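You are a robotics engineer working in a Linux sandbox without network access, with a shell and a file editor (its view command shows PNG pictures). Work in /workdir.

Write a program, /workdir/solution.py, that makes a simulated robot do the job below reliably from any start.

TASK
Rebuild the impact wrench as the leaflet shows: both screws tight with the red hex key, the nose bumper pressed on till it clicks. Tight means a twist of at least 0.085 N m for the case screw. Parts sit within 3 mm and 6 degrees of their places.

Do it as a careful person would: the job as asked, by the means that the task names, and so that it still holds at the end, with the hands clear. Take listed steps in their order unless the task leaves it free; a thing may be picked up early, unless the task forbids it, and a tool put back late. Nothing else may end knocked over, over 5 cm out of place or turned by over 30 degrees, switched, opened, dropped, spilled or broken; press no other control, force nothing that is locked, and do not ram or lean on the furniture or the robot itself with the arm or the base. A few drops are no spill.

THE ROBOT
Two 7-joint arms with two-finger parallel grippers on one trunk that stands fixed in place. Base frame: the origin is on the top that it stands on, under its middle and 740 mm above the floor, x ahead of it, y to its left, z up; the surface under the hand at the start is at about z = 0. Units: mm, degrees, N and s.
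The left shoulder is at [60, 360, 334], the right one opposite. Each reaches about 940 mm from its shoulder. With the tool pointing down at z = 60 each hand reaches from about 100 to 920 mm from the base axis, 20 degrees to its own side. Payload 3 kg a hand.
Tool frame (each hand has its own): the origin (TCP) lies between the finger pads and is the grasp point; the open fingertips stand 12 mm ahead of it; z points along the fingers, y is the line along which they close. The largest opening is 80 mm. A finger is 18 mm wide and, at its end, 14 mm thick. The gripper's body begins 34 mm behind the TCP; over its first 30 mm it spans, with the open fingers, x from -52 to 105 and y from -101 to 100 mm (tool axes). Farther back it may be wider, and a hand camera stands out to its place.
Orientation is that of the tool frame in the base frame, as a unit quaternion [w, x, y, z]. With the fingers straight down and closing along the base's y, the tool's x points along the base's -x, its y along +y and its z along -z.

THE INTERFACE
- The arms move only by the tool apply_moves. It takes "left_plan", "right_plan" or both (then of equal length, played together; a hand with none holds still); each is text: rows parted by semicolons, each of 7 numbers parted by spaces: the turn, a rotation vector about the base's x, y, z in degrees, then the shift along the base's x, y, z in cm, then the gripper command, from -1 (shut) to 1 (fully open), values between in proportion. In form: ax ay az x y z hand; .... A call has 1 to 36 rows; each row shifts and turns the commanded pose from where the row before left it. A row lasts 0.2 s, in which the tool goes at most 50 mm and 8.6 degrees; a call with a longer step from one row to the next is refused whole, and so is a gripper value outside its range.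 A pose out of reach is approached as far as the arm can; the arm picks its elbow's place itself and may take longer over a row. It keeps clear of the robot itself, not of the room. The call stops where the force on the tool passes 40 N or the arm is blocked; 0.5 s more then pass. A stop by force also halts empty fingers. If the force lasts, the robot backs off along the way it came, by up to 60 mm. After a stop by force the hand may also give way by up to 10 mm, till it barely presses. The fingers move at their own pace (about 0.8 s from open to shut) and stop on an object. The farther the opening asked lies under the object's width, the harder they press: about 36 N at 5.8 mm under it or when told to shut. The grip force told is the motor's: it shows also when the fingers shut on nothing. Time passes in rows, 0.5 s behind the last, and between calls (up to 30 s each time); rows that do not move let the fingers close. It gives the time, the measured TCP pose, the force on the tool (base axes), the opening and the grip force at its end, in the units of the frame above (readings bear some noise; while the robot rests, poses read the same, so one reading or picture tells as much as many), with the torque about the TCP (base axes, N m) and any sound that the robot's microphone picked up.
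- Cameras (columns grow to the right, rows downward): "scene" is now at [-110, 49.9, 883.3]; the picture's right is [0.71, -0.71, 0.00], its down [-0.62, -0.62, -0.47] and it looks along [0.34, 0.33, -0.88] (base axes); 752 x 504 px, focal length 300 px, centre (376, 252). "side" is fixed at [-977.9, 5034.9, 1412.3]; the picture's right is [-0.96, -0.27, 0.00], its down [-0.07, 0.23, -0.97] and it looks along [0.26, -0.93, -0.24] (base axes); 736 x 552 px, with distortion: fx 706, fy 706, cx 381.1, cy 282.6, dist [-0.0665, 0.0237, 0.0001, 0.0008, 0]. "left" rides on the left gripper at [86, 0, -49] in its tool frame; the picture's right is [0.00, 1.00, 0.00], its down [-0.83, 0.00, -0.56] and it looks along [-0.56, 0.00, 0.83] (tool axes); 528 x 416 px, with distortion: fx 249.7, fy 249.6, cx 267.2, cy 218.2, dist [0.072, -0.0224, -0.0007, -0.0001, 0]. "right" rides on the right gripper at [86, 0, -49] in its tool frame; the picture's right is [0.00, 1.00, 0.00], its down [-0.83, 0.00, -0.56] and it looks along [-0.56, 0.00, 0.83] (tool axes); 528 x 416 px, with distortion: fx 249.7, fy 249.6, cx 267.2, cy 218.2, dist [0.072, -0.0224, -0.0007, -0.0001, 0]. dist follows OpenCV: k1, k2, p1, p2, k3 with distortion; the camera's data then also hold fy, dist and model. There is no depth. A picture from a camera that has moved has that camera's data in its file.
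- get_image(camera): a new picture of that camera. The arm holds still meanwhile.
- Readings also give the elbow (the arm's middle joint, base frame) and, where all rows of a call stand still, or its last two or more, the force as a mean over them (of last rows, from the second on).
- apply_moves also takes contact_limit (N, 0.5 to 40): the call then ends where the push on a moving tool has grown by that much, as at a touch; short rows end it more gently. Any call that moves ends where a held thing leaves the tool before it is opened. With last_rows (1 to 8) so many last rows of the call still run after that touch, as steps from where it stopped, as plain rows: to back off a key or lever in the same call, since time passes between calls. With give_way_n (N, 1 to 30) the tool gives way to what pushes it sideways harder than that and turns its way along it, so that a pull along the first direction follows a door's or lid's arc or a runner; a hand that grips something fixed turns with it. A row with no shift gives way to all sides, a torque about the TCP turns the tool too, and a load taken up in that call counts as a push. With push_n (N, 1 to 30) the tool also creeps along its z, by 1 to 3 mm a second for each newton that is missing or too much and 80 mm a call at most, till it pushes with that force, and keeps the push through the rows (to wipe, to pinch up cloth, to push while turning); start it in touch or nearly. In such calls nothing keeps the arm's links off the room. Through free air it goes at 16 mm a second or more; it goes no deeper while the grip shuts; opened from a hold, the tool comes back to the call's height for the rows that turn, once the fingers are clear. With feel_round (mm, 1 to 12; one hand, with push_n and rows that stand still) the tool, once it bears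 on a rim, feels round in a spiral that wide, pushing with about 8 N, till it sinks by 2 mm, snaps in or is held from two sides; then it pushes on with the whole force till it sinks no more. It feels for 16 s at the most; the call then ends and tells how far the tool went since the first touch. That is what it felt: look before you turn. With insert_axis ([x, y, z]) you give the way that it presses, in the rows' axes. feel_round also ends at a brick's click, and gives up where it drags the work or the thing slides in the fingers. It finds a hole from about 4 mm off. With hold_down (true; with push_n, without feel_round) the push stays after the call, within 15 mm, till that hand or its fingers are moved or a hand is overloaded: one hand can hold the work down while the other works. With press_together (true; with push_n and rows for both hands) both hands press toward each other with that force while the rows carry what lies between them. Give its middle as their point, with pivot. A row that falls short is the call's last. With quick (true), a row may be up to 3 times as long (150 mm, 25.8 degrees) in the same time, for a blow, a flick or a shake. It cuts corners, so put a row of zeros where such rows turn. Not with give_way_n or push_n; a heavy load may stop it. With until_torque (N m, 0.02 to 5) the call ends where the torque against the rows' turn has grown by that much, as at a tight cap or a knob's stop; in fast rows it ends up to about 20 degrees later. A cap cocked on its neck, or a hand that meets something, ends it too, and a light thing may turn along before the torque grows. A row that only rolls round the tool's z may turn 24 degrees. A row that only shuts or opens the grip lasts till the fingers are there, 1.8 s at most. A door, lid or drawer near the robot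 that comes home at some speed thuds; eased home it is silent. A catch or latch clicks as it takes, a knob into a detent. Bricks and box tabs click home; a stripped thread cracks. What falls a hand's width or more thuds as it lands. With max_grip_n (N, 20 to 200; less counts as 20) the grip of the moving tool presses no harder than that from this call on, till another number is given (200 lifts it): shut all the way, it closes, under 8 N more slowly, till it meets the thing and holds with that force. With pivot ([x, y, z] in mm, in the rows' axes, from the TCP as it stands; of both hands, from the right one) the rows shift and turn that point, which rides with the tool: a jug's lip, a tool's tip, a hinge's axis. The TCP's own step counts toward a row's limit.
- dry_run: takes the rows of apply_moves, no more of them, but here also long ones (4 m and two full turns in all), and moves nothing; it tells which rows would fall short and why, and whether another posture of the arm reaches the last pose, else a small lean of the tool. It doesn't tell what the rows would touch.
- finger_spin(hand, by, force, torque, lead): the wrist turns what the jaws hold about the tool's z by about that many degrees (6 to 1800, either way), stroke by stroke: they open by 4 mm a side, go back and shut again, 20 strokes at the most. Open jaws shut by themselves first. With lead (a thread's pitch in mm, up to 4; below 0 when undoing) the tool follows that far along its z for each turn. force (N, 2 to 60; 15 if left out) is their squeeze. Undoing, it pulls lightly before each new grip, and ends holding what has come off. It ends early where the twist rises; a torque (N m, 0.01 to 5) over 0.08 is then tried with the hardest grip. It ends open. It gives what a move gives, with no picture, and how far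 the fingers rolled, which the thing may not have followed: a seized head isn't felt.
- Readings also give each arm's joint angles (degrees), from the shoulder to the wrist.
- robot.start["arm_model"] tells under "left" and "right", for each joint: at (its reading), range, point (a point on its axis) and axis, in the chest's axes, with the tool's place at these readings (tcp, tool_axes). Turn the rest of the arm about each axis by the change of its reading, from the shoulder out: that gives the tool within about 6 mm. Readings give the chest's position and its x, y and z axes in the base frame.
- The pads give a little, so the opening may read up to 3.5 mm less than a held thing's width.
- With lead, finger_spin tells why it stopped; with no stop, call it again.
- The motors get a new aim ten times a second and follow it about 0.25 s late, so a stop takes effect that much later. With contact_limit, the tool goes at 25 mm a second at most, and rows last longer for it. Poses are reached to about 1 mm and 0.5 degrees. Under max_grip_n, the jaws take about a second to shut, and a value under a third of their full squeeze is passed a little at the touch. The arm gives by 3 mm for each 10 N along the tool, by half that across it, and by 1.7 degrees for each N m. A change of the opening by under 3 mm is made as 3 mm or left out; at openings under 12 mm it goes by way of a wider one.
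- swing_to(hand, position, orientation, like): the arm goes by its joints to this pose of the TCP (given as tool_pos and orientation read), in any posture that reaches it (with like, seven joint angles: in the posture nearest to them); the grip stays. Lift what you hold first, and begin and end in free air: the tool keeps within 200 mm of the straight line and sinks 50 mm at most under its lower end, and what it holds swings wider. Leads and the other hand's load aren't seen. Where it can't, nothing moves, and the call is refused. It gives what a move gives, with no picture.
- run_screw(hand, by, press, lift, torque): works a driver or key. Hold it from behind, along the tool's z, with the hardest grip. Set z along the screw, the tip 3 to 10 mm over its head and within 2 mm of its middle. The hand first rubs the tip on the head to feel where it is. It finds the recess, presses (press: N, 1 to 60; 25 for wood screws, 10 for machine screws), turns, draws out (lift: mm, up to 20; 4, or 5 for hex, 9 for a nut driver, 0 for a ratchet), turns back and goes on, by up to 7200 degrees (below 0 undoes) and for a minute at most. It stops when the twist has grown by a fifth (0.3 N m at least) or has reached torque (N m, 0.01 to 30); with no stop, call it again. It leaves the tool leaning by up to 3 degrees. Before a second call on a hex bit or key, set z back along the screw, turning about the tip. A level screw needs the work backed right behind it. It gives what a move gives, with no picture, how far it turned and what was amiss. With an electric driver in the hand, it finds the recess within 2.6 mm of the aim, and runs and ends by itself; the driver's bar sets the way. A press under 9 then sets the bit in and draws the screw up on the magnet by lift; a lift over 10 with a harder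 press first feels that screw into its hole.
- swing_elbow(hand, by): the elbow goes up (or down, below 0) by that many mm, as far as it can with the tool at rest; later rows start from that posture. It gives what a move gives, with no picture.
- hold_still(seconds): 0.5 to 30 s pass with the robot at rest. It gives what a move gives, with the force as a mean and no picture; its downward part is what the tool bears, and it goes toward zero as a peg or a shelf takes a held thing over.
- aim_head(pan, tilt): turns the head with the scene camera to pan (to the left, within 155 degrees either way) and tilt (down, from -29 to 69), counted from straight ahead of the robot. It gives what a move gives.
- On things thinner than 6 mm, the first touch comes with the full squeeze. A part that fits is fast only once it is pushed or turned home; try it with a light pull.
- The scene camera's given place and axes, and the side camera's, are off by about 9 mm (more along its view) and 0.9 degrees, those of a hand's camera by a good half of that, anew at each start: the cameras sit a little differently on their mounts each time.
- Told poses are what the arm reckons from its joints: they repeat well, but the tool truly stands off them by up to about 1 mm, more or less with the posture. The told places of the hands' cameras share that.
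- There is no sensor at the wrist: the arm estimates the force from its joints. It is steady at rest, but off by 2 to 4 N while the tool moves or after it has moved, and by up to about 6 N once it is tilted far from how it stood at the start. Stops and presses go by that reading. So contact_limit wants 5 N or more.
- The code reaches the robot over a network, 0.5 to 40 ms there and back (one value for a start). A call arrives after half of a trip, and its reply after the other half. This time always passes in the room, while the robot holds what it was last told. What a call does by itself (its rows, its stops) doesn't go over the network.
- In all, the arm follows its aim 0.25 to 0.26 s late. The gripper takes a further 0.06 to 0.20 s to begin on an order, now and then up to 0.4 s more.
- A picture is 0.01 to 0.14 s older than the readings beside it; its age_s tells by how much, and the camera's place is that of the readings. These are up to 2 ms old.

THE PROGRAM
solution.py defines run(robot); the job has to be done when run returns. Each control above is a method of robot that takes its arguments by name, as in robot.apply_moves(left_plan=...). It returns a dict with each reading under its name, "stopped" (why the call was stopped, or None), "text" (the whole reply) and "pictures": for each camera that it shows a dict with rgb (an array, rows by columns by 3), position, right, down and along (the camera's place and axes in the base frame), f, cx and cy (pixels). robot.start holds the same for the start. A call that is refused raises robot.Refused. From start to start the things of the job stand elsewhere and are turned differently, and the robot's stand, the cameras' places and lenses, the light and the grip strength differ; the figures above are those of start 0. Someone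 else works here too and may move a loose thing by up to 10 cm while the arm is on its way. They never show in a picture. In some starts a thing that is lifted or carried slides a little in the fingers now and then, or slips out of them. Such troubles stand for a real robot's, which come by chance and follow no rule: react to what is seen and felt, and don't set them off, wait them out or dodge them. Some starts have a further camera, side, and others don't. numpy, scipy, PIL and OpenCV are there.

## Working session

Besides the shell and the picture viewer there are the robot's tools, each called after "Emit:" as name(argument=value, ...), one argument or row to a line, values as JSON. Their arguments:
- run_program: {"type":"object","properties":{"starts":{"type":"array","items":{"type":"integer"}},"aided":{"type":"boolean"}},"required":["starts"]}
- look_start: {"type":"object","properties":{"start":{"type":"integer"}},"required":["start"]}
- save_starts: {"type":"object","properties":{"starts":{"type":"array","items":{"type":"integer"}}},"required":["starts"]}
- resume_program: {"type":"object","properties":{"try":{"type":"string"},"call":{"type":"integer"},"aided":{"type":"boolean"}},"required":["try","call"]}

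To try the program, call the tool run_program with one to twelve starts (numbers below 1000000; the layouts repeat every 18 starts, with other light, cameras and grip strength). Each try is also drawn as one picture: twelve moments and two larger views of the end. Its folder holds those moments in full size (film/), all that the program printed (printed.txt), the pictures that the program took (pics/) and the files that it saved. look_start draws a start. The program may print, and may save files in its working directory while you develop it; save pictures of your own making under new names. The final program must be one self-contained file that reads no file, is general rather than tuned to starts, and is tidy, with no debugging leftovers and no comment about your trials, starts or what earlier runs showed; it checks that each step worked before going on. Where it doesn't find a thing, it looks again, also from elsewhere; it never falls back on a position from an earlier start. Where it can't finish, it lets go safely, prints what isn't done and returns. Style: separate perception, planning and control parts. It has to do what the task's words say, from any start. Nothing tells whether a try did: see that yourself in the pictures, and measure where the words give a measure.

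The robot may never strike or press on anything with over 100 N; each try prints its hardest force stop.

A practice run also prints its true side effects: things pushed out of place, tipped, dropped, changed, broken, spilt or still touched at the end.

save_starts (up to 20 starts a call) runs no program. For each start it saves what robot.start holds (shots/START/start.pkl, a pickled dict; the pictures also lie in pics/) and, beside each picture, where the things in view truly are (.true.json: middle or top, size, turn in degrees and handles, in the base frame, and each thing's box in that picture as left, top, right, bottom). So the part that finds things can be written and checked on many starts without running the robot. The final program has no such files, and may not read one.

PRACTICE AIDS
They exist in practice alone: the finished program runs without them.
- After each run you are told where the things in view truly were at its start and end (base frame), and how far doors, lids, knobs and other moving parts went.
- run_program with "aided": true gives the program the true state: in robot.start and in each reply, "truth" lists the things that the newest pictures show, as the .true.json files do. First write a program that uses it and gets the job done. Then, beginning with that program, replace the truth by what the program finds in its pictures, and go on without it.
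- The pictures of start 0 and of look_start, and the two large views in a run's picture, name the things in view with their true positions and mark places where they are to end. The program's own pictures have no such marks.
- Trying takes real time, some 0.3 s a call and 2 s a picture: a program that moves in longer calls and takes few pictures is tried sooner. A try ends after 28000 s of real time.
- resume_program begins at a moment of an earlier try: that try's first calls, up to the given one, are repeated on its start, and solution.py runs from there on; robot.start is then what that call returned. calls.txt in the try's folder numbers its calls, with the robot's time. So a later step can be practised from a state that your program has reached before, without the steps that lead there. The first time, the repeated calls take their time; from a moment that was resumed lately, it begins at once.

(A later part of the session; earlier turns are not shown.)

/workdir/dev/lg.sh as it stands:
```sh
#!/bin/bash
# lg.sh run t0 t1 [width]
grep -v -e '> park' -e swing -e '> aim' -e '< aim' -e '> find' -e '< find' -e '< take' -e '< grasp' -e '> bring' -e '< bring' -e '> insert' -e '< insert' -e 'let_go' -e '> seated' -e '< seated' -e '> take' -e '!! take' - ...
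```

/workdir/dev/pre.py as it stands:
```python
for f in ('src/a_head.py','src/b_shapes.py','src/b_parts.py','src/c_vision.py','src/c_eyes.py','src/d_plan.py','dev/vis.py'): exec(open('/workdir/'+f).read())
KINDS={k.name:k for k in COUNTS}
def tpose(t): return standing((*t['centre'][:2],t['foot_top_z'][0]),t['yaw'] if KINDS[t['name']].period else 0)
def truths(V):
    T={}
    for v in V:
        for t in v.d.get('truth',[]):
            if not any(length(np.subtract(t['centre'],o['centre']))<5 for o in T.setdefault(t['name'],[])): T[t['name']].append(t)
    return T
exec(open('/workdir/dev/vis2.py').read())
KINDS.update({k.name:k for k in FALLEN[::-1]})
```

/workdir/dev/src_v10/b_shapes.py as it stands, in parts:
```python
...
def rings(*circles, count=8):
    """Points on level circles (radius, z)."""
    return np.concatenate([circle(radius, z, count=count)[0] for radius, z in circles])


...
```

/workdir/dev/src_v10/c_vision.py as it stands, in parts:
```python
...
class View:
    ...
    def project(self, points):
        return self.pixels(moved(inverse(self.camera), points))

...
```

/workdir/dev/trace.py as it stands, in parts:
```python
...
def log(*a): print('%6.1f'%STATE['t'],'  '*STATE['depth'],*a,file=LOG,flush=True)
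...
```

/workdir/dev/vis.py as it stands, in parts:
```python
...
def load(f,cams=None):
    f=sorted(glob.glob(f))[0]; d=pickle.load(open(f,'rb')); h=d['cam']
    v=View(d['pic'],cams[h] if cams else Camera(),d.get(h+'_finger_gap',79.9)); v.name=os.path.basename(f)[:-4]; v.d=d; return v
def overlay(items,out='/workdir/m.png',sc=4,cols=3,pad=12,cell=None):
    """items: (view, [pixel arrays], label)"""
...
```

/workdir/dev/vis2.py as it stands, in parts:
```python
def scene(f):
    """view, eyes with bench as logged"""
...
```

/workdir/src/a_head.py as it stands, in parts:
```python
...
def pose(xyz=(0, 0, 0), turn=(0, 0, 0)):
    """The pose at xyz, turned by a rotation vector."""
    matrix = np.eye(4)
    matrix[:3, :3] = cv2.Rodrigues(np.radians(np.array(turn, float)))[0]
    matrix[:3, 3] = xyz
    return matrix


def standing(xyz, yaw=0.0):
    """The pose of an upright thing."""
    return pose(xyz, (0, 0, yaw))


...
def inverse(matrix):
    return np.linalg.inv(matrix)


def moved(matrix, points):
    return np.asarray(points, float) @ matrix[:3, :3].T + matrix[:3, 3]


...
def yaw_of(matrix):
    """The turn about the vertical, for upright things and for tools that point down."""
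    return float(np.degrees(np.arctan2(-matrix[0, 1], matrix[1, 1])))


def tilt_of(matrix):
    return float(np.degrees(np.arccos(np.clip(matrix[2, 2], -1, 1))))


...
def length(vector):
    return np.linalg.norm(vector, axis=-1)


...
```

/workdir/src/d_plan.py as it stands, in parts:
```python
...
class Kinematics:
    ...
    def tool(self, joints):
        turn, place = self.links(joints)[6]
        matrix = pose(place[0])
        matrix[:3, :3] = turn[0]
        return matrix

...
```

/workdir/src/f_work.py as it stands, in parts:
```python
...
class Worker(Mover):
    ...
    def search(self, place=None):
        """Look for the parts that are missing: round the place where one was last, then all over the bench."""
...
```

```bash
cd /workdir && grep -n "run_s" runs/052_start124/log.txt | sed -e "s/{'by.*15}//" | cut -c1-420 | head -24
```

```text
772: 662.3    #450 run_s l <291.6 -143.1 236.1 y149.9 t3.9> F [ 1.4 -1.5 -3. ] gap 15.1   turned: 294.0 | stopped: the bit has slid off the head
797: 735.7    #470 run_s l <284.1 -140.7 246.7 y-59.2 t5.2> F [-0.1 -0.8 -0.7] gap 15.1   turned: 0.0 | stopped: the bit has found no recess
822: 809.7    #490 run_s l <285.4 -142.7 242.5 y-115.3 t6.0> F [ 0.2  1.9 -0.7] gap 15.1   turned: 0.0 | stopped: the bit has found no recess
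847: 873.4    #510 run_s l <288.7 -140.7 246.8 y109.6 t2.9> F [ 0.1 -0.4 -3.1] gap 15.1   turned: 273.0
872: 949.5    #530 run_s l <281.2 -141.4 250.7 y-119.0 t1.3> F [ 0.1  2.2 -0.7] gap 15.1   turned: 0.0 | stopped: the bit has found no recess
897:1025.2    #550 run_s l <287.4 -141.6 246.7 y-64.9 t1.9> F [ 4.  -0.1 -2. ] gap 15.1   turned: 0.0 | stopped: the bit has found no recess
924:1101.6    #572 run_s l <286.7 -144.2 250.3 y-63.6 t1.6> F [ 1.2 -1.4 -0.4] gap 15.1   turned: 0.0 | stopped: the bit has found no recess
949:1140.8    #592 run_s l <290.3 -140.5 245.6 y117.5 t5.9> F [ 2.5 -0.1 -2.6] gap 15.1   turned: 283.0 | stopped: it turns freely and follows no thread
974:1215.8    #612 run_s l <281.8 -140.1 246.6 y-102.6 t1.4> F [ 2.4  0.5 -0.3] gap 15.1   turned: 0.0 | stopped: the bit has found no recess
1000:1290.1    #633 run_s l <285.2 -147.9 249.4 y-63.9 t3.0> F [-0.1  0.8 -2.2] gap 15.1   turned: 0.0 | stopped: the bit has found no recess
1025:1365.0    #653 run_s l <282.3 -144.8 249.8 y-101.7 t1.5> F [ 1.1 -1.2 -0.6] gap 15.1   turned: 0.0 | stopped: the bit has found no recess
1050:1440.1    #673 run_s l <278.8 -142.0 238.9 y-88.9 t1.6> F [ 1.1 -0.8 -3.3] gap 15.1   turned: 0.0 | stopped: the bit has found no recess
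1075:1513.7    #693 run_s l <286.5 -139.7 238.6 y-98.2 t1.6> F [ 1.8 -0.8 -1.3] gap 15.1   turned: 0.0 | stopped: the bit has found no recess
1100:1589.0    #713 run_s l <280.1 -142.2 248.3 y-97.1 t1.2> F [1.8 0.2 0.5] gap 15.1   turned: 0.0 | stopped: the bit has found no recess
1125:1664.3    #733 run_s l <281.6 -141.6 252.0 y-120.9 t1.0> F [ 0.6 -0.2 -2.3] gap 15.1   turned: 0.0 | stopped: the bit has found no recess
1199:1756.2    #779 run_s l <284.8 -141.0 251.1 y131.0 t1.6> F [ 1.  -0.7 -0.6] gap 15.1   turned: 466.0
1226:1822.7    #801 run_s l <285.7 -140.7 248.9 y135.6 t2.7> F [ 0.7 -1.8 -2.2] gap 15.1   turned: 788.0
1251:1879.5    #821 run_s l <284.1 -141.7 241.4 y-133.1 t3.1> F [2.7 0.9 0.6] gap 15.1   turned: 409.0 | stopped: the twist has grown
1276:1954.8    #841 run_s l <285.9 -135.2 239.5 y-113.8 t3.5> F [ 1.   1.3 -1.3] gap 15.1   turned: 0.0 | stopped: the bit has found no recess
1301:1976.5    #861 run_s l <285.0 -140.6 240.9 y-142.5 t4.5> F [ 2.  -0.8 -0.3] gap 15.1   turned: 21.0 | stopped: the twist has grown
1327:2051.1    #881 run_s l <289.7 -52.4 250.7 y-70.9 t4.6> F [ 1.6  0.7 -2. ] gap 15.1   turned: 0.0 | stopped: the bit has found no recess
1353:2125.2    #902 run_s l <285.0 -56.0 251.1 y-89.8 t4.8> F [ 1.   0.3 -1.2] gap 15.1   turned: 0.0 | stopped: the bit has found no recess
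1378:2198.3    #922 run_s l <287.5 -50.2 230.2 y-101.0 t4.9> F [ 0.2  0.  -0.8] gap 15.1   turned: 0.0 | stopped: the bit has found no recess
1404:2235.9    #943 run_s l <279.7 -54.5 239.3 y-19.7 t3.6> F [ 1.8  0.9 -2.6] gap 15.1   turned: 90.0 | stopped: the bit has slid off the head
```

```bash
cd /workdir && bash dev/lg.sh 052_start124 590 880 190 | grep -v -e WAY -e LEVEL | head -70
```

```text
593 #432 l <228.6 -287.2 185.8 y-148.5 t0.1> F [2.7 0 0.1] gap 30.5 
593 M red hex key m0.54 [1.7 1.1 0 0 0 0.4] 
594 #434 l <230.2 -286 161.9 y-148.5 t0> F [0.5 -0.6 -2.9] gap 30.5 
594 M red hex key m0.58 [-0.3 -0.1 0 0 0 0.1] 
596 #437 l <230.3 -285.7 114.6 y-148 t0.1> F [0.4 -0.7 -0.7] gap 30.5 {cl: 8} 
598 #438 l <229.8 -285.2 114.4 y-148 t0.3> F [-0.2 0.2 -0.6] gap 15.1 
599 #439 l <230.3 -284.9 161.7 y-148 t0.1> F [2.1 -0.6 -2 ] gap 15.1 
601 #441 l <229.9 -285.1 230 y-148 t0.1> F [0.9 -0.6 -3.2] gap 15.1 
603 #443 l <285.7 -142.1 312 y-119.9 t0.3> F [0.7 0.7 -2.7] gap 15.1 
604 grip m0.62 [-0.2 0.3 0.1 0.7 -2.6 -0.2] 
604 M hammer case m0.42 [0.9 -0.2 -0.8 0 0 0.4] 
606 #447 l <285.3 -141.5 258.4 y-119.6 t2.4> F [1.2 -0.1 1 ] gap 15.1 
606 grip m0.56 [0.3 0.2 -0.1 -0.3 0.3 -0.2] 
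606 M hammer case m0.61 [2 -0.1 -0.4 0 0 3 ] 
607 #449 l <289 -141.4 255.8 y-117.3 t2.4> F [0.9 1.2 -1.2] gap 15.1 
662 #450 run_s l <291.6 -143.1 236.1 y149.9 t3.9> F [1.4 -1.5 -3 ] gap 15.1  turned: 294 | stopped: the bit has slid off the head
663 #451 l <290.8 -143.6 246.6 y149.9 t3.9> F [2.8 1 -2.3] gap 15.1 
663 > draw_out left seat<284.3 -141.6 141 y-89.7 t0>
664 #452 l <291 -144 258.4 y149.9 t3.9> F [1 -0.1 -0.7] gap 15.1 
665 #454 l <290.8 -144.5 283.5 y149.9 t3.9> F [0.8 -0.3 -2.5] gap 15.1 
666 #457 l <290.7 -144.7 308.1 y149.8 t3.9> F [0.7 -0.8 -1.4] gap 15.1 
667 #460 l <290.4 -144.7 333.4 y149.8 t3.9> F [2 0.9 -2.5] gap 15.1 
667 REGRIP m0.67 [-0.1 0.3 0.3 -0.5 0.3 -0.3] 
669 #463 l <284.9 -141.3 312.7 y-179.8 t2.5> F [3 -2.5 -1.3] gap 15.1 
670 grip m0.59 [0 0 0 -0.1 0 0.3] 
670 M hammer case m0.59 [0.1 -0.5 -0.5 0 0 -1.4] 
672 #467 l <284 -141.9 257.6 y179.1 t2.4> F [0.4 -0.5 -1.2] gap 15.1 
672 grip m0.55 [-0.1 -0.1 0 0.1 -0.1 0.3] 
672 M hammer case m0.61 [0.3 -0.3 -0.1 0 0 -1.2] 
673 #469 l <284.3 -141.9 256.2 y179.7 t2.4> F [2.3 0.7 -2.3] gap 15.1 
735 #470 run_s l <284.1 -140.7 246.7 y-59.2 t5.2> F [-0.1 -0.8 -0.7] gap 15.1  turned: 0 | stopped: the bit has found no recess
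736 #471 l <283.8 -141.6 257 y-59.2 t5.2> F [0.7 0 -1.3] gap 15.1 
736 > draw_out left seat<284.3 -141.6 141 y-89.7 t0>
737 #472 l <283.6 -141.6 258.8 y-59.2 t5.2> F [2.5 -1 -2 ] gap 15.1 
738 #474 l <283.2 -141.3 283.8 y-59.2 t5.2> F [0.1 -0.3 -2 ] gap 15.1 
739 #477 l <283 -141.1 308.1 y-59.2 t5.2> F [1.2 -0.1 -2.3] gap 15.1 
740 #480 l <283 -141 333.7 y-59.4 t5.2> F [0.9 1 -2 ] gap 15.1 
740 REGRIP m0.59 [-0.1 -0.1 -0.1 0.1 0.4 0.2] 
742 #483 l <284.6 -140.6 312.3 y-89.7 t1.9> F [0.5 -0.9 -0.9] gap 15.1 
744 grip m0.54 [0.2 0 -0.2 -0.2 0 0.2] 
744 M hammer case m0.58 [1 1.1 -0.2 0 0 0.2] 
745 #487 l <285 -140.1 258.1 y-89.5 t1.9> F [1.8 -0.5 -3 ] gap 15.1 
745 grip m0.58 [0.1 0.2 -0.3 -0.7 -0.3 0 ] 
745 M hammer case m0.56 [1 1.2 -0.4 0 0 -0.5] 
746 #489 l <285.3 -139.8 255.3 y-90 t2.1> F [0.3 1.8 -2 ] gap 15.1 
809 #490 run_s l <285.4 -142.7 242.5 y-115.3 t6> F [0.2 1.9 -0.7] gap 15.1  turned: 0 | stopped: the bit has found no recess
810 #491 l <284.3 -143.3 252.9 y-115.3 t5.9> F [-0.1 -0.6 -1.6] gap 15.1 
810 > draw_out left seat<284.3 -141.6 141 y-89.7 t0>
811 #492 l <284 -143.1 258.2 y-115.3 t6.1> F [3.1 -1.3 -3.4] gap 15.1 
812 #494 l <284.1 -143.5 283.1 y-115.3 t6> F [0.1 -1.4 -1.2] gap 15.1 
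813 #497 l <283.8 -143.1 308.2 y-115.3 t5.9> F [0.5 -0.4 -1.6] gap 15.1 
814 #500 l <284 -142.8 332.9 y-115.3 t6.1> F [1.4 -2.5 -0.3] gap 15.1 
814 REGRIP m0.58 [0.6 0 -0.3 0 0.4 0 ] 
816 #503 l <284.5 -142 312.6 y-90 t1.6> F [0.5 -0.1 0.1] gap 15.1 
817 grip m0.56 [-0.3 0 0.1 0.1 0 0.1] 
817 M hammer case m0.56 [1.2 1.2 -0.3 0 0 -0.1] 
819 #507 l <285 -140.1 257.9 y-89.5 t1.6> F [-0.4 -1 0.2] gap 15.1 
819 grip m0.53 [0.1 0 -0.4 -0.4 0.1 -0.1] 
819 M hammer case m0.56 [1.2 1.2 -0.4 0 0 -0.2] 
820 #509 l <285.6 -140.1 255.4 y-90.2 t1.5> F [0.9 0.7 -1.1] gap 15.1 
873 #510 run_s l <288.7 -140.7 246.8 y109.6 t2.9> F [0.1 -0.4 -3.1] gap 15.1  turned: 273
874 #511 l <288.6 -140.6 255.8 y109.6 t2.9> F [0.6 -0.6 -2.2] gap 15.1 
874 > draw_out left seat<284.3 -141.6 141 y-89.7 t0>
875 #512 l <288.6 -140.4 257.8 y109.6 t2.9> F [1.3 1.5 -3.6] gap 15.1 
876 #514 l <289.3 -140.5 282.6 y109.6 t2.9> F [-0.6 -0.3 -1.2] gap 15.1 
877 #517 l <289 -140.1 307.4 y109.6 t2.9> F [1.9 -0.4 -2.1] gap 15.1 
878 #520 l <289 -139.8 332.5 y109.6 t2.9> F [-0.6 0 -1.5] gap 15.1 
878 REGRIP m0.57 [0.8 0.1 -0.5 -0.2 3.1 0.1] 
```

```bash
cd /workdir && bash dev/lg.sh 052_start124 1590 1830 190 | grep -v -e WAY -e LEVEL | head -90; grep -n "camera True" runs/052_start12[4-9]/log.txt | cut -c1-150
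```

```text
1590 #714 l <280 -142.3 259.2 y-97 t1.3> F [1.5 -1 -1.2] gap 15.1 
1590 > draw_out left seat<284.3 -141.6 141 y-89.7 t0>
1590 #715 l <280 -142.3 258.9 y-97.1 t1.2> F [1.4 -0.9 -1.2] gap 15.1 
1591 #717 l <279.9 -142.3 285 y-97 t1.3> F [0.5 0.9 -0.9] gap 15.1 
1592 #720 l <280.5 -142.2 310.2 y-97.2 t1.2> F [0.1 -0.1 -2.8] gap 15.1 
1593 #723 l <280.6 -141.9 335.1 y-97.1 t1.2> F [-0.1 0.2 -0.5] gap 15.1 
1593 REGRIP m0.58 [0 0 0 0 -0.1 0 ] 
1596 #726 l <283.8 -142.3 310.7 y-149.8 t4.4> F [1.2 -1.1 -1.6] gap 15.1 
1598 grip m0.63 [-0.5 0.1 0.2 -0.1 0.3 -0.1] 
1598 M hammer case m0.58 [0.4 1.4 -0.5 0 0 0.2] 
1600 #730 l <284 -140.1 255.8 y-149.7 t4.4> F [1 -1 -0.1] gap 15.1 
1600 grip m0.55 [-0.3 0 0.1 -0.2 0.4 0 ] 
1600 M hammer case m0.63 [0.8 1.1 0 0 0 0.1] 
1601 #732 l <284.9 -140.4 254.1 y-149.7 t4.8> F [-0.3 0.4 -1.7] gap 15.1 
1664 #733 run_s l <281.6 -141.6 252 y-120.9 t1> F [0.6 -0.2 -2.3] gap 15.1  turned: 0 | stopped: the bit has found no recess
1665 #734 l <281.4 -141.3 262.3 y-120.9 t1.1> F [2 0.2 -2.6] gap 15.1 
1665 > draw_out left seat<284.3 -141.6 141 y-89.7 t0>
1666 #735 l <281.4 -141.4 262.1 y-120.9 t1> F [2 0.5 -2.7] gap 15.1 
1667 #737 l <281.2 -141.2 287.7 y-120.9 t1.1> F [1.7 -0.2 -2.1] gap 15.1 
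1668 #740 l <281.2 -141.8 312.2 y-120.9 t1.1> F [0.9 1.1 -3.6] gap 15.1 
1668 #743 l <281.3 -141.6 337.4 y-120.9 t1.1> F [2.1 0 -0.4] gap 15.1 
1668 REGRIP m0.63 [-0.4 0 -0.1 -0.3 0.5 0.1] 
1668 !! tighten Trouble('a screw does not come tight')
1668 > put left seat<225.7 -285.1 4 y31.8 t0>
1671 #746 l <225.3 -286.2 210.5 y-148.5 t4.7> F [1.9 0.8 -1.8] gap 15.1 
1673 grip m0.61 [0 0 0.1 0.1 0 0.2] 
1673 M fixture m0.72 [-0.4 0.1 -0.7 0 0 0.4] <225.1 -410 -0.7 y0.3 t0>
1675 #751 l <224.1 -284.9 160.2 y-148 t5> F [2.2 2.3 -0.7] gap 15.1 
1675 grip m0.53 [0.2 0 0 -0.2 0.2 0.3] 
1675 M fixture m0.66 [-0.7 -0.4 -0.4 0 0 0.3] <224.8 -410.5 -0.4 y0.2 t0>
1676 #753 l <224.1 -286.4 157.9 y-147.9 t4.7> F [1.8 -1.6 -1 ] gap 15.1 
1682 #754 l <223.6 -286.3 112.4 y-147.9 t4.7> F [1.2 0.5 0.7] gap 15.1 {cl: 6} T
1683 #755 l <223.6 -286.3 112.3 y-147.9 t4.7> F [1.2 0.2 0.3] gap 23 
1684 #756 l <223.3 -286.1 127.2 y-147.9 t4.7> F [0 -0.7 -1.1] gap 23 
1685 #758 l <223.7 -285.8 155.3 y-147.9 t4.7> F [1.1 0.1 -1 ] gap 23 
1685 M red hex key m0.65 [-1.5 1.9 0 0 0 0.2] 
1685 > tighten seat<41 0 71 y0 t0>
1685 > grasp key<222.9 -283.9 4 y32.3 t0> Reach(left <222.9 -283.9 114 y-147.7 t0> hover72 c13 q[78 29 -3 100 2 51 -73.])
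1687 #761 l <223.1 -283.7 186.7 y-147.8 t0.2> F [1 0.8 -1.2] gap 31.1 
1687 M red hex key m0.74 [-0.3 0.1 0 0 0 0 ] 
1688 #763 l <222.2 -283.3 160.3 y-147.4 t0.4> F [1.4 0.4 -1.4] gap 31.1 
1688 M red hex key m0.71 [0.3 -0.2 0 0 0 -0.1] 
1691 #766 l <222.2 -283.9 113.5 y-148 t0.2> F [-0.1 -0.6 1.7] gap 31.1 {cl: 8} 
1692 #767 l <222.6 -284.1 113.7 y-148 t0.2> F [1.5 -1.1 -0.1] gap 15.1 
1694 #768 l <222.8 -283.7 160.6 y-147.8 t0.2> F [0.9 -1.6 -2.8] gap 15.1 
1695 #770 l <222.7 -283.2 229.3 y-147.8 t0.2> F [1 -1 -3.4] gap 15.1 
1697 #772 l <283.1 -141.3 311.5 y-179.8 t0.4> F [-0.4 -0.8 -1.6] gap 15.1 
1699 grip m0.62 [0.3 0 0.5 -0.6 0.1 -0.3] 
1699 M hammer case m0.61 [0.7 1.3 -0.5 0 0 -0.2] 
1701 #776 l <284 -139.6 256.6 y179.7 t0.5> F [1.9 -0.8 -0.8] gap 15.1 
1701 grip m0.56 [0.7 0 0.2 -0.4 0.4 -0.3] 
1701 M hammer case m0.59 [0.8 1.3 -0.2 0 0 0 ] 
1702 #778 l <284.1 -140.4 255.3 y179.7 t0.5> F [0.9 0.7 -0.6] gap 15.1 
1756 #779 run_s l <284.8 -141 251.1 y131 t1.6> F [1 -0.7 -0.6] gap 15.1  turned: 466
1757 #780 l <285.3 -141.4 260.9 y131 t1.7> F [0.3 0.3 -1.6] gap 15.1 
1757 > draw_out left seat<284.3 -141.6 141 y-89.7 t0>
1758 #781 l <285.4 -141.5 261.1 y131 t1.7> F [0.4 0.2 -1.7] gap 15.1 
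1758 #783 l <285.1 -141.5 286.6 y131 t1.7> F [2.1 -0.6 -1.3] gap 15.1 
1759 #786 l <285.3 -141.9 312.1 y131 t1.7> F [-0.7 -1.3 -2.4] gap 15.1 
1760 #789 l <285.3 -141.6 336.9 y131 t1.7> F [2.4 -0.7 -0.6] gap 15.1 
1760 REGRIP m0.72 [0.2 -0.2 0.5 -0.1 0.4 -0.3] 
1765 #794 l <284.5 -141.1 311.7 y-179.8 t0.6> F [0.5 -0.2 0 ] gap 15.1 
1767 grip m0.59 [0.1 0 -0.2 -0.1 0 0 ] 
1767 M hammer case m0.58 [1 1.3 -0.5 0 0 -0.1] 
1769 #798 l <284.8 -139.9 257 y180 t0.6> F [0.9 0.2 -1.9] gap 15.1 
1769 grip m0.54 [-0.1 0.1 0 -0.3 -0.2 0 ] 
1769 M hammer case m0.60 [0.8 1.1 -0.2 0 0 0.1] 
1770 #800 l <284.8 -141.2 255.3 y-179.4 t0.6> F [0.7 -1.4 -1 ] gap 15.1 
1822 #801 run_s l <285.7 -140.7 248.9 y135.6 t2.7> F [0.7 -1.8 -2.2] gap 15.1  turned: 788
1823 #802 l <285.6 -141.1 258.8 y135.6 t2.7> F [1.3 -0.2 -1.1] gap 15.1 
1823 > draw_out left seat<284.3 -141.6 141 y-89.7 t0>
1824 #803 l <285.5 -141.1 258.6 y135.6 t2.7> F [1.2 -0.2 -1.2] gap 15.1 
1825 #805 l <285.8 -140.8 283.9 y135.6 t2.7> F [2.3 -0.8 -1.8] gap 15.1 
1826 #808 l <285.6 -140.6 309.2 y135.6 t2.7> F [-0.2 0.2 -1 ] gap 15.1 
1827 #811 l <285.6 -141 334.7 y135.4 t2.7> F [1.8 -1.2 -0.8] gap 15.1 
1827 REGRIP m0.70 [0.5 0 -0.4 0 1 0 ] 
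1829 #814 l <283 -141.4 311.8 y150.5 t1.4> F [0.9 -0.3 -0.3] gap 15.1 
runs/052_start124/log.txt:33:  54.3      camera True [-0.4  1.8 -7.9  0.1  0.1 -0.2] <284.9 -99.7 70.0 y-0.1 t0.0>
runs/052_start124/log.txt:45:  71.3      camera True [ 0.5 -0.  -7.   0.6  0.2  0.4] <284.5 -100.2 70.0 y0.2 t0.0>
runs/052_start125/log.txt:33:  57.1      camera True [-0.1 -2.2  0.6 -0.   0.8  0.1] <284.9 -100.8 70.0 y-0.2 t0.0>
runs/052_start125/log.txt:45:  76.5      camera True [-3.  -3.5 11.5  0.6  0.2 -0.3] <285.0 -100.0 70.0 y-0.1 t0.0>
runs/052_start126/log.txt:34:  55.7      camera True [ 3.6  2.4 -7.7  0.1  0.1 -0.3] <284.6 150.1 70.0 y0.3 t0.0>
runs/052_start126/log.txt:46:  74.0      camera True [-4.4 -1.3  0.6 -0.1 -0.3  0. ] <285.4 150.1 70.0 y0.0 t0.0>
runs/052_start127/log.txt:32:  51.7      camera True [ 2.1  0.2  2.2 -0.1 -0.1 -0.2] <285.0 -99.8 70.0 y0.1 t0.0>
runs/052_start127/log.txt:44:  70.0      camera True [ 3.7 -1.5  5.9 -0.4  0.2 -0.3] <285.5 -99.4 70.0 y0.5 t0.0>
runs/052_start128/log.txt:33:  56.5      camera True [  0.5  -4.5 -10.5   0.    0.4   0. ] <285.4 0.1 70.0 y0.1 t0.0>
runs/052_start128/log.txt:44:  73.7      camera True [ -4.4   1.7 -12.2   0.6   0.    0.3] <284.3 0.1 70.0 y0.1 t0.0>
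runs/052_start129/log.txt:33:  51.6      camera True [-3.6  0.8 -3.6 -0.2  0.1 -0. ] <284.8 -0.4 70.0 y-0.0 t0.0>
runs/052_start129/log.txt:44:  69.0      camera True [-2.7 -2.  -0.4  0.3  0.4 -0.1] <285.3 0.4 70.0 y0.4 t0.0>
```

```bash
cd /workdir && cat dev/rs.py; for d in runs/0[3-5]*; do n=$(grep -c "run_s" $d/log.txt 2>/dev/null); [ "${n:-0}" -gt 0 ] && echo -n "$(basename $d):$n:$(ls $d/*.pkl 2>/dev/null | wc -l) "; done; ls runs/052_start124 | sed -n 100,130p
```

```text
import glob,re,sys,collections
rows=[]
for f in sorted(glob.glob('/workdir/runs/*/log.txt')):
    run=f.split('/')[3]
    if run[:3]<sys.argv[1]: continue
    miss=None; last=None; t0=0; out=[]
    for l in open(f):
        m=re.search(r'MISS key (\w) ([\d.]+) tool (\S+) (\S+)',l)
        if m: miss=float(m[2]); t0=float(l.split()[0])
        if '> tighten' in l: out.append('|')
        m=re.search(r'run_s (\w) <(\S+) (\S+) (\S+) y(\S+) t(\S+)>.*turned: (\S+)(.*)',l)
        if m:
            why=m[8]; w='T' if 'twist' in why else 'NR' if 'no recess' in why else 'LEFT' if 'left its' in why else 'SLID' if 'slid off' in why else 'NT' if 'no touch' in why else '' if not why.strip() else why[:30]
            out.append('%s/%s%s/t%.0f'%('%.1f'%miss if miss is not None else '-',m[7],w,float(m[6])))
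    if out: print(run[4:],' '.join(out)[:330])
030_start44:9:103 030_start46:11:134 031_start54:7:227 031_start55:3:220 031_start56:7:105 031_start57:12:201 031_start58:8:101 031_start60:10:106 033_start54:6:123 033_start55:14:174 033_start57:13:157 033_start59:13:187 033_start61:21:194 033_start62:10:138 038_start66:12:199 039_start67:28:246 039_start68:10:154 039_start69:14:168 039_start71:14:180 040_start73:14:202 040_start74:15:165 040_start76:11:140 040_start90:32:253 044_start95:10:215 045_start108:9:143 045_start109:12:158 045_start111:11:143 045_start113:18:198 045_start116:14:156 045_start117:15:191 050_start112:12:146 050_start115:13:158 050_start118:14:171 050_start119:11:157 052_start124:26:223 052_start125:22:225 052_start126:9:143 052_start127:19:211 052_start129:9:133 0478_draw_out_key.pkl
0481_draw_out_key.pkl
0486_aim_key.pkl
0488_aim_key.pkl
0495_draw_out_key.pkl
0498_draw_out_key.pkl
0501_draw_out_key.pkl
0506_aim_key.pkl
0508_aim_key.pkl
0515_draw_out_key.pkl
0518_draw_out_key.pkl
0521_draw_out_key.pkl
0526_aim_key.pkl
0528_aim_key.pkl
0535_draw_out_key.pkl
0538_draw_out_key.pkl
0541_draw_out_key.pkl
0546_aim_key.pkl
0548_aim_key.pkl
0555_draw_out_key.pkl
0558_draw_out_key.pkl
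0561_draw_out_key.pkl
0568_aim_key.pkl
0570_aim_key.pkl
0577_draw_out_key.pkl
0580_draw_out_key.pkl
0583_draw_out_key.pkl
0588_aim_key.pkl
0590_aim_key.pkl
0597_draw_out_key.pkl
0600_draw_out_key.pkl
```

```bash
cd /workdir && cat > dev/rs2.py <<'EOF'
exec(open('/workdir/dev/pre.py').read())
import re
rows=[]
for f in sorted(glob.glob('/workdir/runs/0[3-5]*/log.txt')):
    d=os.path.dirname(f); run=os.path.basename(d)
    pk={int(os.path.basename(p)[:4]):p for p in glob.glob(d+'/*.pkl')}
    prev=None; t0=0; miss=None; k=0; tot=0
    for l in open(f):
        if '> tighten' in l: k=0
        m=re.search(r'MISS key (\w) ([\d.]+) tool (\S+) (\S+)',l)
        if m: miss=(float(m[3]),float(m[4]))
        m=re.search(r'^ *(\S+) +#(\d+) (apply|run_s) (\w) <(\S+) (\S+) (\S+) y(\S+) t(\S+)>(.*)',l)
        if not m: continue
        cur=[float(m[i]) for i in (1,5,6,7,8,9)]
        if m[3]=='run_s':
            n=int(m[2]); side={'l':'left','r':'right'}[m[4]]
            t=re.search(r'turned: (\S+)(.*)',m[10])
            a=[i for i in pk if n-4<i<n]; b=[i for i in pk if n<i<n+8]
            if t and a and b:
                try: A=pickle.load(open(pk[max(a)],'rb')); B=pickle.load(open(pk[min(b)],'rb'))
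                except Exception: continue
                if side in B['held']:
                    why=t[2]; w='T' if 'twist' in why else 'NR' if 'no recess' in why else 'LEFT' if 'left its' in why else 'SLID' if 'slid off' in why else 'NT' if 'no touch' in why else 'OK' if not why.strip() else 'X'
                    rows.append(dict(run=run,n=n,side=side,grip=B['held'][side][1],start=prev,end=cur,turned=float(t[1]),why=w,q=A[side+'_joint angles'],miss=miss,k=k,jig=A['fixtures']['JIG'],pk=pk[max(a)],F=A[side+'_contact_force']))
            k+=1; miss=None
        prev=cur
pickle.dump(rows,open('/workdir/dev/rs2.pkl','wb')); print(len(rows))
EOF
python3 dev/rs2.py; cat > dev/rs3.py <<'EOF'
exec(open('/workdir/dev/pre.py').read())
R=pickle.load(open('/workdir/dev/rs2.pkl','rb'))
for r in R:
    g=r['grip']; tip=inverse(g)[:3,3]; r['off']=length(tip[:2]); r['ox'],r['oy'],r['oz']=tip; r['tilt']=180-tilt_of(g)
    r['bad']=r['turned']<1 and r['why']!='T'; r['nr']=r['why']=='NR'
    r['tx'],r['ty']=g[:2,3]; r['q7']=r['q'][6]; r['q6']=r['q'][5]; r['dt']=r['end'][0]-r['start'][0]; r['Fz']=r['F'][2]; r['Fxy']=length(np.array(r['F'][:2]))
    y0=round(r['jig'][1,3]/50)*50; r['y0']=y0
    T=standing(r['start'][1:4],r['start'][4]); e=(T@standing((0,0,0),-yaw_of(g))@pose(-g[:3,3]))[:3,3]
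    r['ex']=e[0]-285; r['ey']=e[1]-y0-41*np.sign(e[1]-y0); r['ez']=e[2]-141; r['e']=np.hypot(r['ex'],r['ey']); r['yaw']=r['start'][4]
    r['m']=np.hypot(*r['miss']) if r['miss'] else np.nan; r['s']=r['side']=='left'; r['dist']=length(np.array(r['start'][1:3])-(60,360 if r['s'] else -360))
def tab(key,n=6):
    S=sorted([r for r in R if not np.isnan(r[key])],key=lambda r:r[key])
    print('%5s'%key,' | '.join('%.1f..%.1f bad %.2f'%(c[0][key],c[-1][key],np.mean([r['bad'] for r in c])) for c in [list(x) for x in np.array_split(np.array(S,object),n)]))
if __name__=='__main__':
  import collections
  print(len(R),np.mean([r['bad'] for r in R]),collections.Counter(r['why'] for r in R))
  for k in 'off ox oy oz tilt tx ty q7 q6 ex ey ez e m yaw k dist Fz Fxy'.split(): tab(k)
  for s in (0,1): print('left' if s else 'right',len([r for r in R if r['s']==s]),np.mean([r['bad'] for r in R if r['s']==s]))
EOF
python3 dev/rs3.py
```

```text
514
514 0.2821011673151751 Counter({'OK': 211, 'T': 135, 'NR': 107, 'X': 22, 'SLID': 22, 'NT': 14, 'LEFT': 3})
  off 0.0..1.0 bad 0.28 | 1.0..1.8 bad 0.24 | 1.8..3.1 bad 0.22 | 3.2..4.8 bad 0.20 | 4.9..8.2 bad 0.34 | 8.2..16.8 bad 0.41
   ox -16.7..-1.0 bad 0.43 | -1.0..0.9 bad 0.28 | 0.9..2.3 bad 0.14 | 2.3..4.4 bad 0.22 | 4.4..7.8 bad 0.25 | 7.8..13.5 bad 0.38
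   oy -2.1..-0.4 bad 0.30 | -0.4..-0.2 bad 0.22 | -0.2..-0.1 bad 0.24 | -0.1..0.0 bad 0.31 | 0.0..0.2 bad 0.27 | 0.2..2.6 bad 0.34
   oz 103.4..107.5 bad 0.29 | 107.5..108.4 bad 0.24 | 108.5..109.0 bad 0.19 | 109.0..109.6 bad 0.27 | 109.7..110.3 bad 0.32 | 110.3..125.1 bad 0.39
 tilt 0.0..0.5 bad 0.26 | 0.5..0.8 bad 0.22 | 0.9..1.4 bad 0.26 | 1.4..2.4 bad 0.22 | 2.4..3.9 bad 0.38 | 4.0..8.5 bad 0.36
   tx -6.4..-1.2 bad 0.19 | -1.2..-0.7 bad 0.30 | -0.7..-0.3 bad 0.31 | -0.3..0.0 bad 0.23 | 0.0..0.7 bad 0.21 | 0.7..5.5 bad 0.45
   ty -0.6..-0.2 bad 0.23 | -0.2..-0.1 bad 0.35 | -0.1..-0.0 bad 0.19 | -0.0..0.1 bad 0.30 | 0.1..0.1 bad 0.31 | 0.1..0.5 bad 0.32
   q7 -207.7..-183.9 bad 0.27 | -183.9..-178.4 bad 0.30 | -178.4..-171.1 bad 0.19 | -171.0..-119.0 bad 0.31 | -118.7..-33.0 bad 0.21 | -32.5..108.9 bad 0.41
   q6 41.2..47.9 bad 0.38 | 47.9..49.1 bad 0.30 | 49.1..50.7 bad 0.21 | 50.7..52.2 bad 0.21 | 52.2..54.5 bad 0.28 | 54.5..92.0 bad 0.31
   ex -4.2..-0.6 bad 0.24 | -0.6..-0.1 bad 0.15 | -0.1..0.4 bad 0.29 | 0.4..0.7 bad 0.35 | 0.7..1.3 bad 0.33 | 1.4..3.8 bad 0.33
   ey -2.2..-0.8 bad 0.24 | -0.8..-0.4 bad 0.31 | -0.4..-0.0 bad 0.29 | -0.0..0.3 bad 0.26 | 0.3..0.8 bad 0.32 | 0.8..2.7 bad 0.27
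   ez 3.2..3.7 bad 0.33 | 3.7..3.9 bad 0.28 | 3.9..4.0 bad 0.27 | 4.0..4.2 bad 0.29 | 4.2..4.4 bad 0.21 | 4.4..5.0 bad 0.32
    e 0.1..0.6 bad 0.26 | 0.6..0.8 bad 0.29 | 0.9..1.1 bad 0.33 | 1.1..1.4 bad 0.27 | 1.4..1.9 bad 0.22 | 1.9..4.3 bad 0.33
    m 0.1..0.6 bad 0.19 | 0.6..1.0 bad 0.23 | 1.0..1.3 bad 0.19 | 1.3..1.8 bad 0.21 | 1.8..2.7 bad 0.28 | 2.8..17.7 bad 0.41
  yaw -180.0..-89.8 bad 0.21 | -89.7..84.3 bad 0.41 | 86.0..119.5 bad 0.31 | 119.5..120.5 bad 0.27 | 120.5..148.7 bad 0.16 | 149.1..180.0 bad 0.33
    k 0.0..1.0 bad 0.27 | 1.0..2.0 bad 0.30 | 2.0..3.0 bad 0.23 | 3.0..4.0 bad 0.24 | 4.0..7.0 bad 0.18 | 7.0..21.0 bad 0.47
 dist 253.6..336.5 bad 0.29 | 336.7..390.0 bad 0.27 | 390.1..460.4 bad 0.29 | 460.8..475.8 bad 0.30 | 475.8..548.4 bad 0.29 | 548.5..552.2 bad 0.25
   Fz -3.5..-1.2 bad 0.36 | -1.2..-0.6 bad 0.34 | -0.6..-0.1 bad 0.28 | -0.1..0.3 bad 0.24 | 0.3..0.9 bad 0.25 | 0.9..3.3 bad 0.22
  Fxy 0.1..0.7 bad 0.28 | 0.7..1.0 bad 0.22 | 1.0..1.3 bad 0.34 | 1.3..1.7 bad 0.40 | 1.7..2.3 bad 0.27 | 2.3..4.9 bad 0.19
right 12 0.16666666666666666
left 502 0.2848605577689243
```

```bash
cd /workdir && cat > /tmp/t2.py <<'EOF'
exec(open('/workdir/dev/pre.py').read())
R=pickle.load(open('/workdir/dev/rs2.pkl','rb'))
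run=sys.argv[1]; sel=[r for r in R if r['run']==run]
items=[]
for i in map(int,sys.argv[2:]):
    r=sel[i]; v,E,H=scene(r['pk']); key=v.tool@inverse(r['grip']); y0=round(r['jig'][1,3]/50)*50
    scr=standing((285,y0+41*np.sign(key[1,3]-y0),69))
    tip=v.project(moved(key,rings((2.6,0),count=10))); head=v.project(moved(scr,rings((4.7,71.8),count=10)))
    items.append((v,[tip,head],'%d %s %.0f'%(i,r['why'],r['turned'])))
overlay(items,cell=320,cols=4,pad=22)
EOF
python3 /tmp/t2.py 052_start124 0 1 2 3 4 5 8 10 15 16 20 22
```

```text
(no output)
```

View /workdir/m.png

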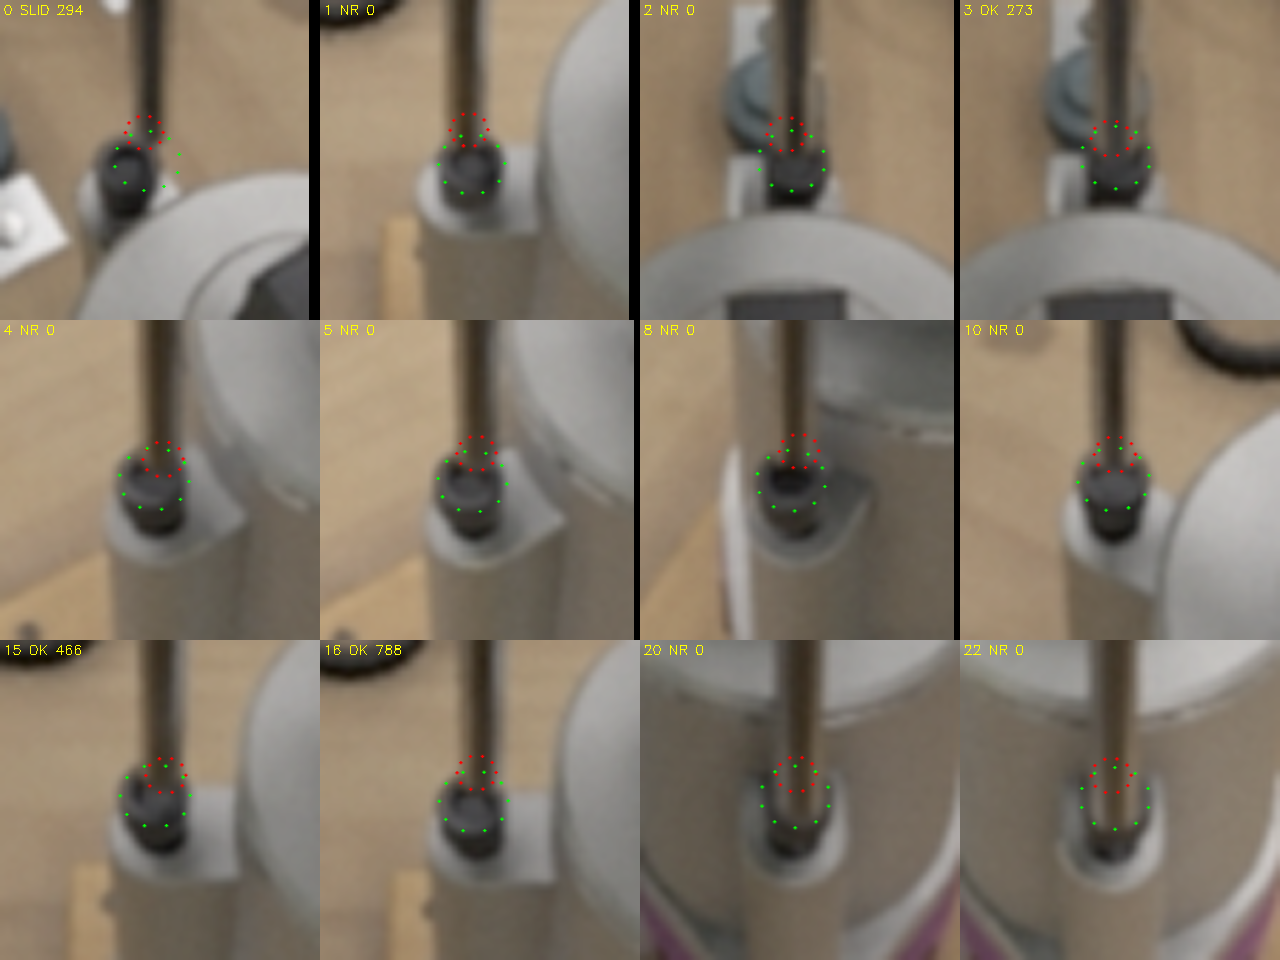

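```bash
cd /workdir && cat > /tmp/t3.py <<'EOF'
__name__='x'
exec(open('/workdir/dev/rs3.py').read())
import collections
runs=collections.OrderedDict()
for r in R: runs.setdefault(r['run'],[]).append(r)
for k,L in runs.items():
    print(k[4:],'y%d'%L[0]['y0'],' '.join(('|' if r['k']==0 else '')+('%s%s%+.0f'%('N' if r['nr'] else 'x' if r['bad'] else 'T' if r['why']=='T' else 'o','',r['ox'])) for r in L))
pb=[(a['bad'],b['bad']) for L in runs.values() for a,b in zip(L,L[1:]) if b['k']>0]
print('P(bad|bad)',np.mean([b for a,b in pb if a]),'P(bad|good)',np.mean([b for a,b in pb if not a]))
for w in ('NR','SLID','NT','OK','T'): print(w,np.percentile([r['dt'] for r in R if r['why']==w],(10,50,90)))
EOF
python3 /tmp/t3.py
```

```text
Traceback (most recent call last):
  File "/tmp/t3.py", line 2, in <module>
    exec(open('/workdir/dev/rs3.py').read())
    ~~~~^^^^^^^^^^^^^^^^^^^^^^^^^^^^^^^^^^^^
  File "<string>", line 1, in <module>
  File "<string>", line 1, in <module>
  File "<string>", line 162, in <module>
AttributeError: 'NoneType' object has no attribute '__dict__'. Did you mean: '__dir__'?
```

```bash
cd /workdir && sed -i "s/^if __name__=='__main__':/if 'QUIET' not in globals():/" dev/rs3.py && sed -i "s/^__name__='x'/QUIET=1/" /tmp/t3.py && python3 /tmp/t3.py
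```

```text
start44 y100 |o-0 o-2 N-4 o-1 N-2 T-0 |o+1 o+2 T+1
start46 y-100 |o+1 o+1 o+2 o+3 T+3 |N+5 o+6 o+7 o+10 N+10 T+11
start54 y150 |o-1 o+1 T+1 o+1 x-3 T-5
start55 y-100 |T+5 |o+6 T+4
start56 y0 |o-1 o-1 T-0 |o-0 o+1 o+1 T+2
start57 y0 |N-2 o-1 o-4 x-12 x-16 x-16 x-16 x-12 x-16 x-17 x-14 o+6
start58 y100 |o-2 o-2 o-5 T-3 |N+1 o+2 o+1 T+2
start60 y0 |N-2 o-2 o-1 o-1 T-1 |N+1 o+2 o+4 o+4 T+5
start54 y150 |o-2 o+0 T+2 |o+3 o+3 T+4
start55 y-100 |N+3 o+6 x+8 x+8 o+9 o+10 T+12 |x+13 N+1 o+2 o+2 o+2 o+2 T+2
start57 y0 |N-2 N-1 x-0 x+1 o+3 o+4 T+4 |o+5 o+5 N+6 N+7 N+7 T+7
start59 y-100 |o+2 o+5 o+6 N+11 x+11 o+12 T+13 T+3 |o+3 o+4 o+5 o+6 T+7
start61 y0 |N-1 N-1 N+1 N+2 T+4 o+5 N+5 N+6 o+7 o+7 N+7 o+7 N+8 o+9 o+10 T+11 |o+11 o+12 o+13 o+14 T+3
start62 y100 |o-3 N-2 o-1 o-4 o-1 T-2 |o-1 o-1 o+0 T-1
start66 y0 |o+1 N+1 T+2 T+4 |N+3 N+3 N+3 o+3 o+4 o+5 T+7 T+7
start67 y-100 |N-3 N-2 x-1 x+1 o+3 N-6 T-4 N+5 x+6 o+5 N-1 T+7 T+8 |o+10 o+11 o+3 o+5 o+5 T+5 T+6 N-1 N+6 o+8 T+9 T+6 T-0 N-1 T+9
start68 y50 |o-1 N-4 o-2 o+1 T+3 T+3 |o+4 o+4 T+4 T+6
start69 y-100 |N-2 N-1 o-1 o-0 N-0 o+0 T+1 T+2 |o+1 o+2 o+3 T+4 N+4 T+5
start71 y-100 |N-1 o-2 N-2 o-0 N-7 o+2 T+2 T+3 |o+5 o+7 N+4 N+3 T+9 T+1
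start73 y-100 |o-1 N-0 N+1 x+2 x+3 o+4 o+6 T+8 T+10 |o+10 o+11 o+12 T+12 T-3
start74 y0 |N-1 N-1 N+0 N+0 o+0 o+0 N+1 T+1 T+1 |o+1 o+1 o+2 T+2 T+2
start76 y100 |o-2 o-1 N-1 T+1 T+1 |N+1 N+2 o+1 o+2 T+3 T+3
start90 y150 |o+0 o-0 o+0 N+4 o+4 o+2 T+3 o+2 N+4 T+5 |N+6 o+5 o+7 o+8 x+8 x+9 T+10 x+8 x+8 x+9 x+9 x+9 x+9 x+9 x+9 x+9 x+9 x+9 x+10 x+9 x+10 T+10
start95 y-100 |o+1 o+1 o+1 T+0 T+0 |o+3 o+4 o+5 T+5 T+5
start108 y150 |N-2 o-1 o-1 T+1 T+1 |o+1 o+1 T+2 T+2
start109 y-100 |o-2 o-1 o-1 N+1 o+2 T+4 T+5 |o+5 o+8 T+9 T+10 T+12
start111 y0 |o-1 o-2 T-1 T-0 |o-0 N+0 o+1 o+2 N+2 T+3 T+4
start113 y-100 |N-0 o+0 o+1 o+1 o+2 T+3 o-1 N+5 x+7 x+9 T+11 N+10 T+10 |o+12 N-6 o-5 T-4 T-2
start116 y100 |o-1 N-9 o-0 o+0 o+0 T+1 T+2 |o-2 N-1 N+0 o-0 o+2 T+2 T+3
start117 y-100 |o+3 o+4 o+4 T+6 T+4 |o+7 o+7 o+9 o+10 o+11 o+12 o+13 N+2 T+5 T+5
start112 y100 |o-2 o-2 T-0 N-4 T+1 |o+1 N+1 o+1 N+1 o+2 T+3 T+3
start115 y0 |N-1 N-0 o+2 o+2 o+2 o+2 N+0 T+3 T+4 |o+3 o+5 T+7 T+8
start118 y-100 |N-2 o-0 o+1 o+3 o+4 T+5 o+7 T+8 T+8 |N+9 o+10 o+11 o-1 T+1
start119 y200 |o-2 N-2 o-1 o-1 T+0 T-0 |o-0 o+1 o+1 T+2 T+1
start124 y-100 |o-5 N-5 N-5 o-3 N+3 N+3 N+4 o+4 N+8 N+9 N+10 N+12 N+5 N+10 N+9 |o+2 o+1 T+4 N+4 T+7 |N+3 N+4 N+3 o+11 o+11
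start125 y-100 |N-1 o-8 x+3 T+4 N+2 o+3 o+5 N-0 o+7 T+7 T+5 |N+8 o+10 x+2 o+10 o+10 o+0 N+4 o-1 T+3 T+4
start126 y150 |o-1 o+0 T+0 N-1 T+2 |o+2 o+3 T+3 T+4
start127 y-100 |o+2 N+4 N+5 x+6 x+7 N+8 x+8 o+8 o+10 T+11 T+13 |o-4 N-4 o-3 o-4 T-1 o+1 T+2 T+2
start129 y0 |o-2 o-1 T+1 T+1 |o+2 o+3 o+5 T+8 T+7
P(bad|bad) 0.4722222222222222 P(bad|good) 0.18430034129692832
NR [62.6 62.7 62.9]
SLID [24.71 33.05 52.72]
NT [14.6  16.55 23.24]
OK [48.8 56.  65.4]
T [14.44 28.9  53.08]
```

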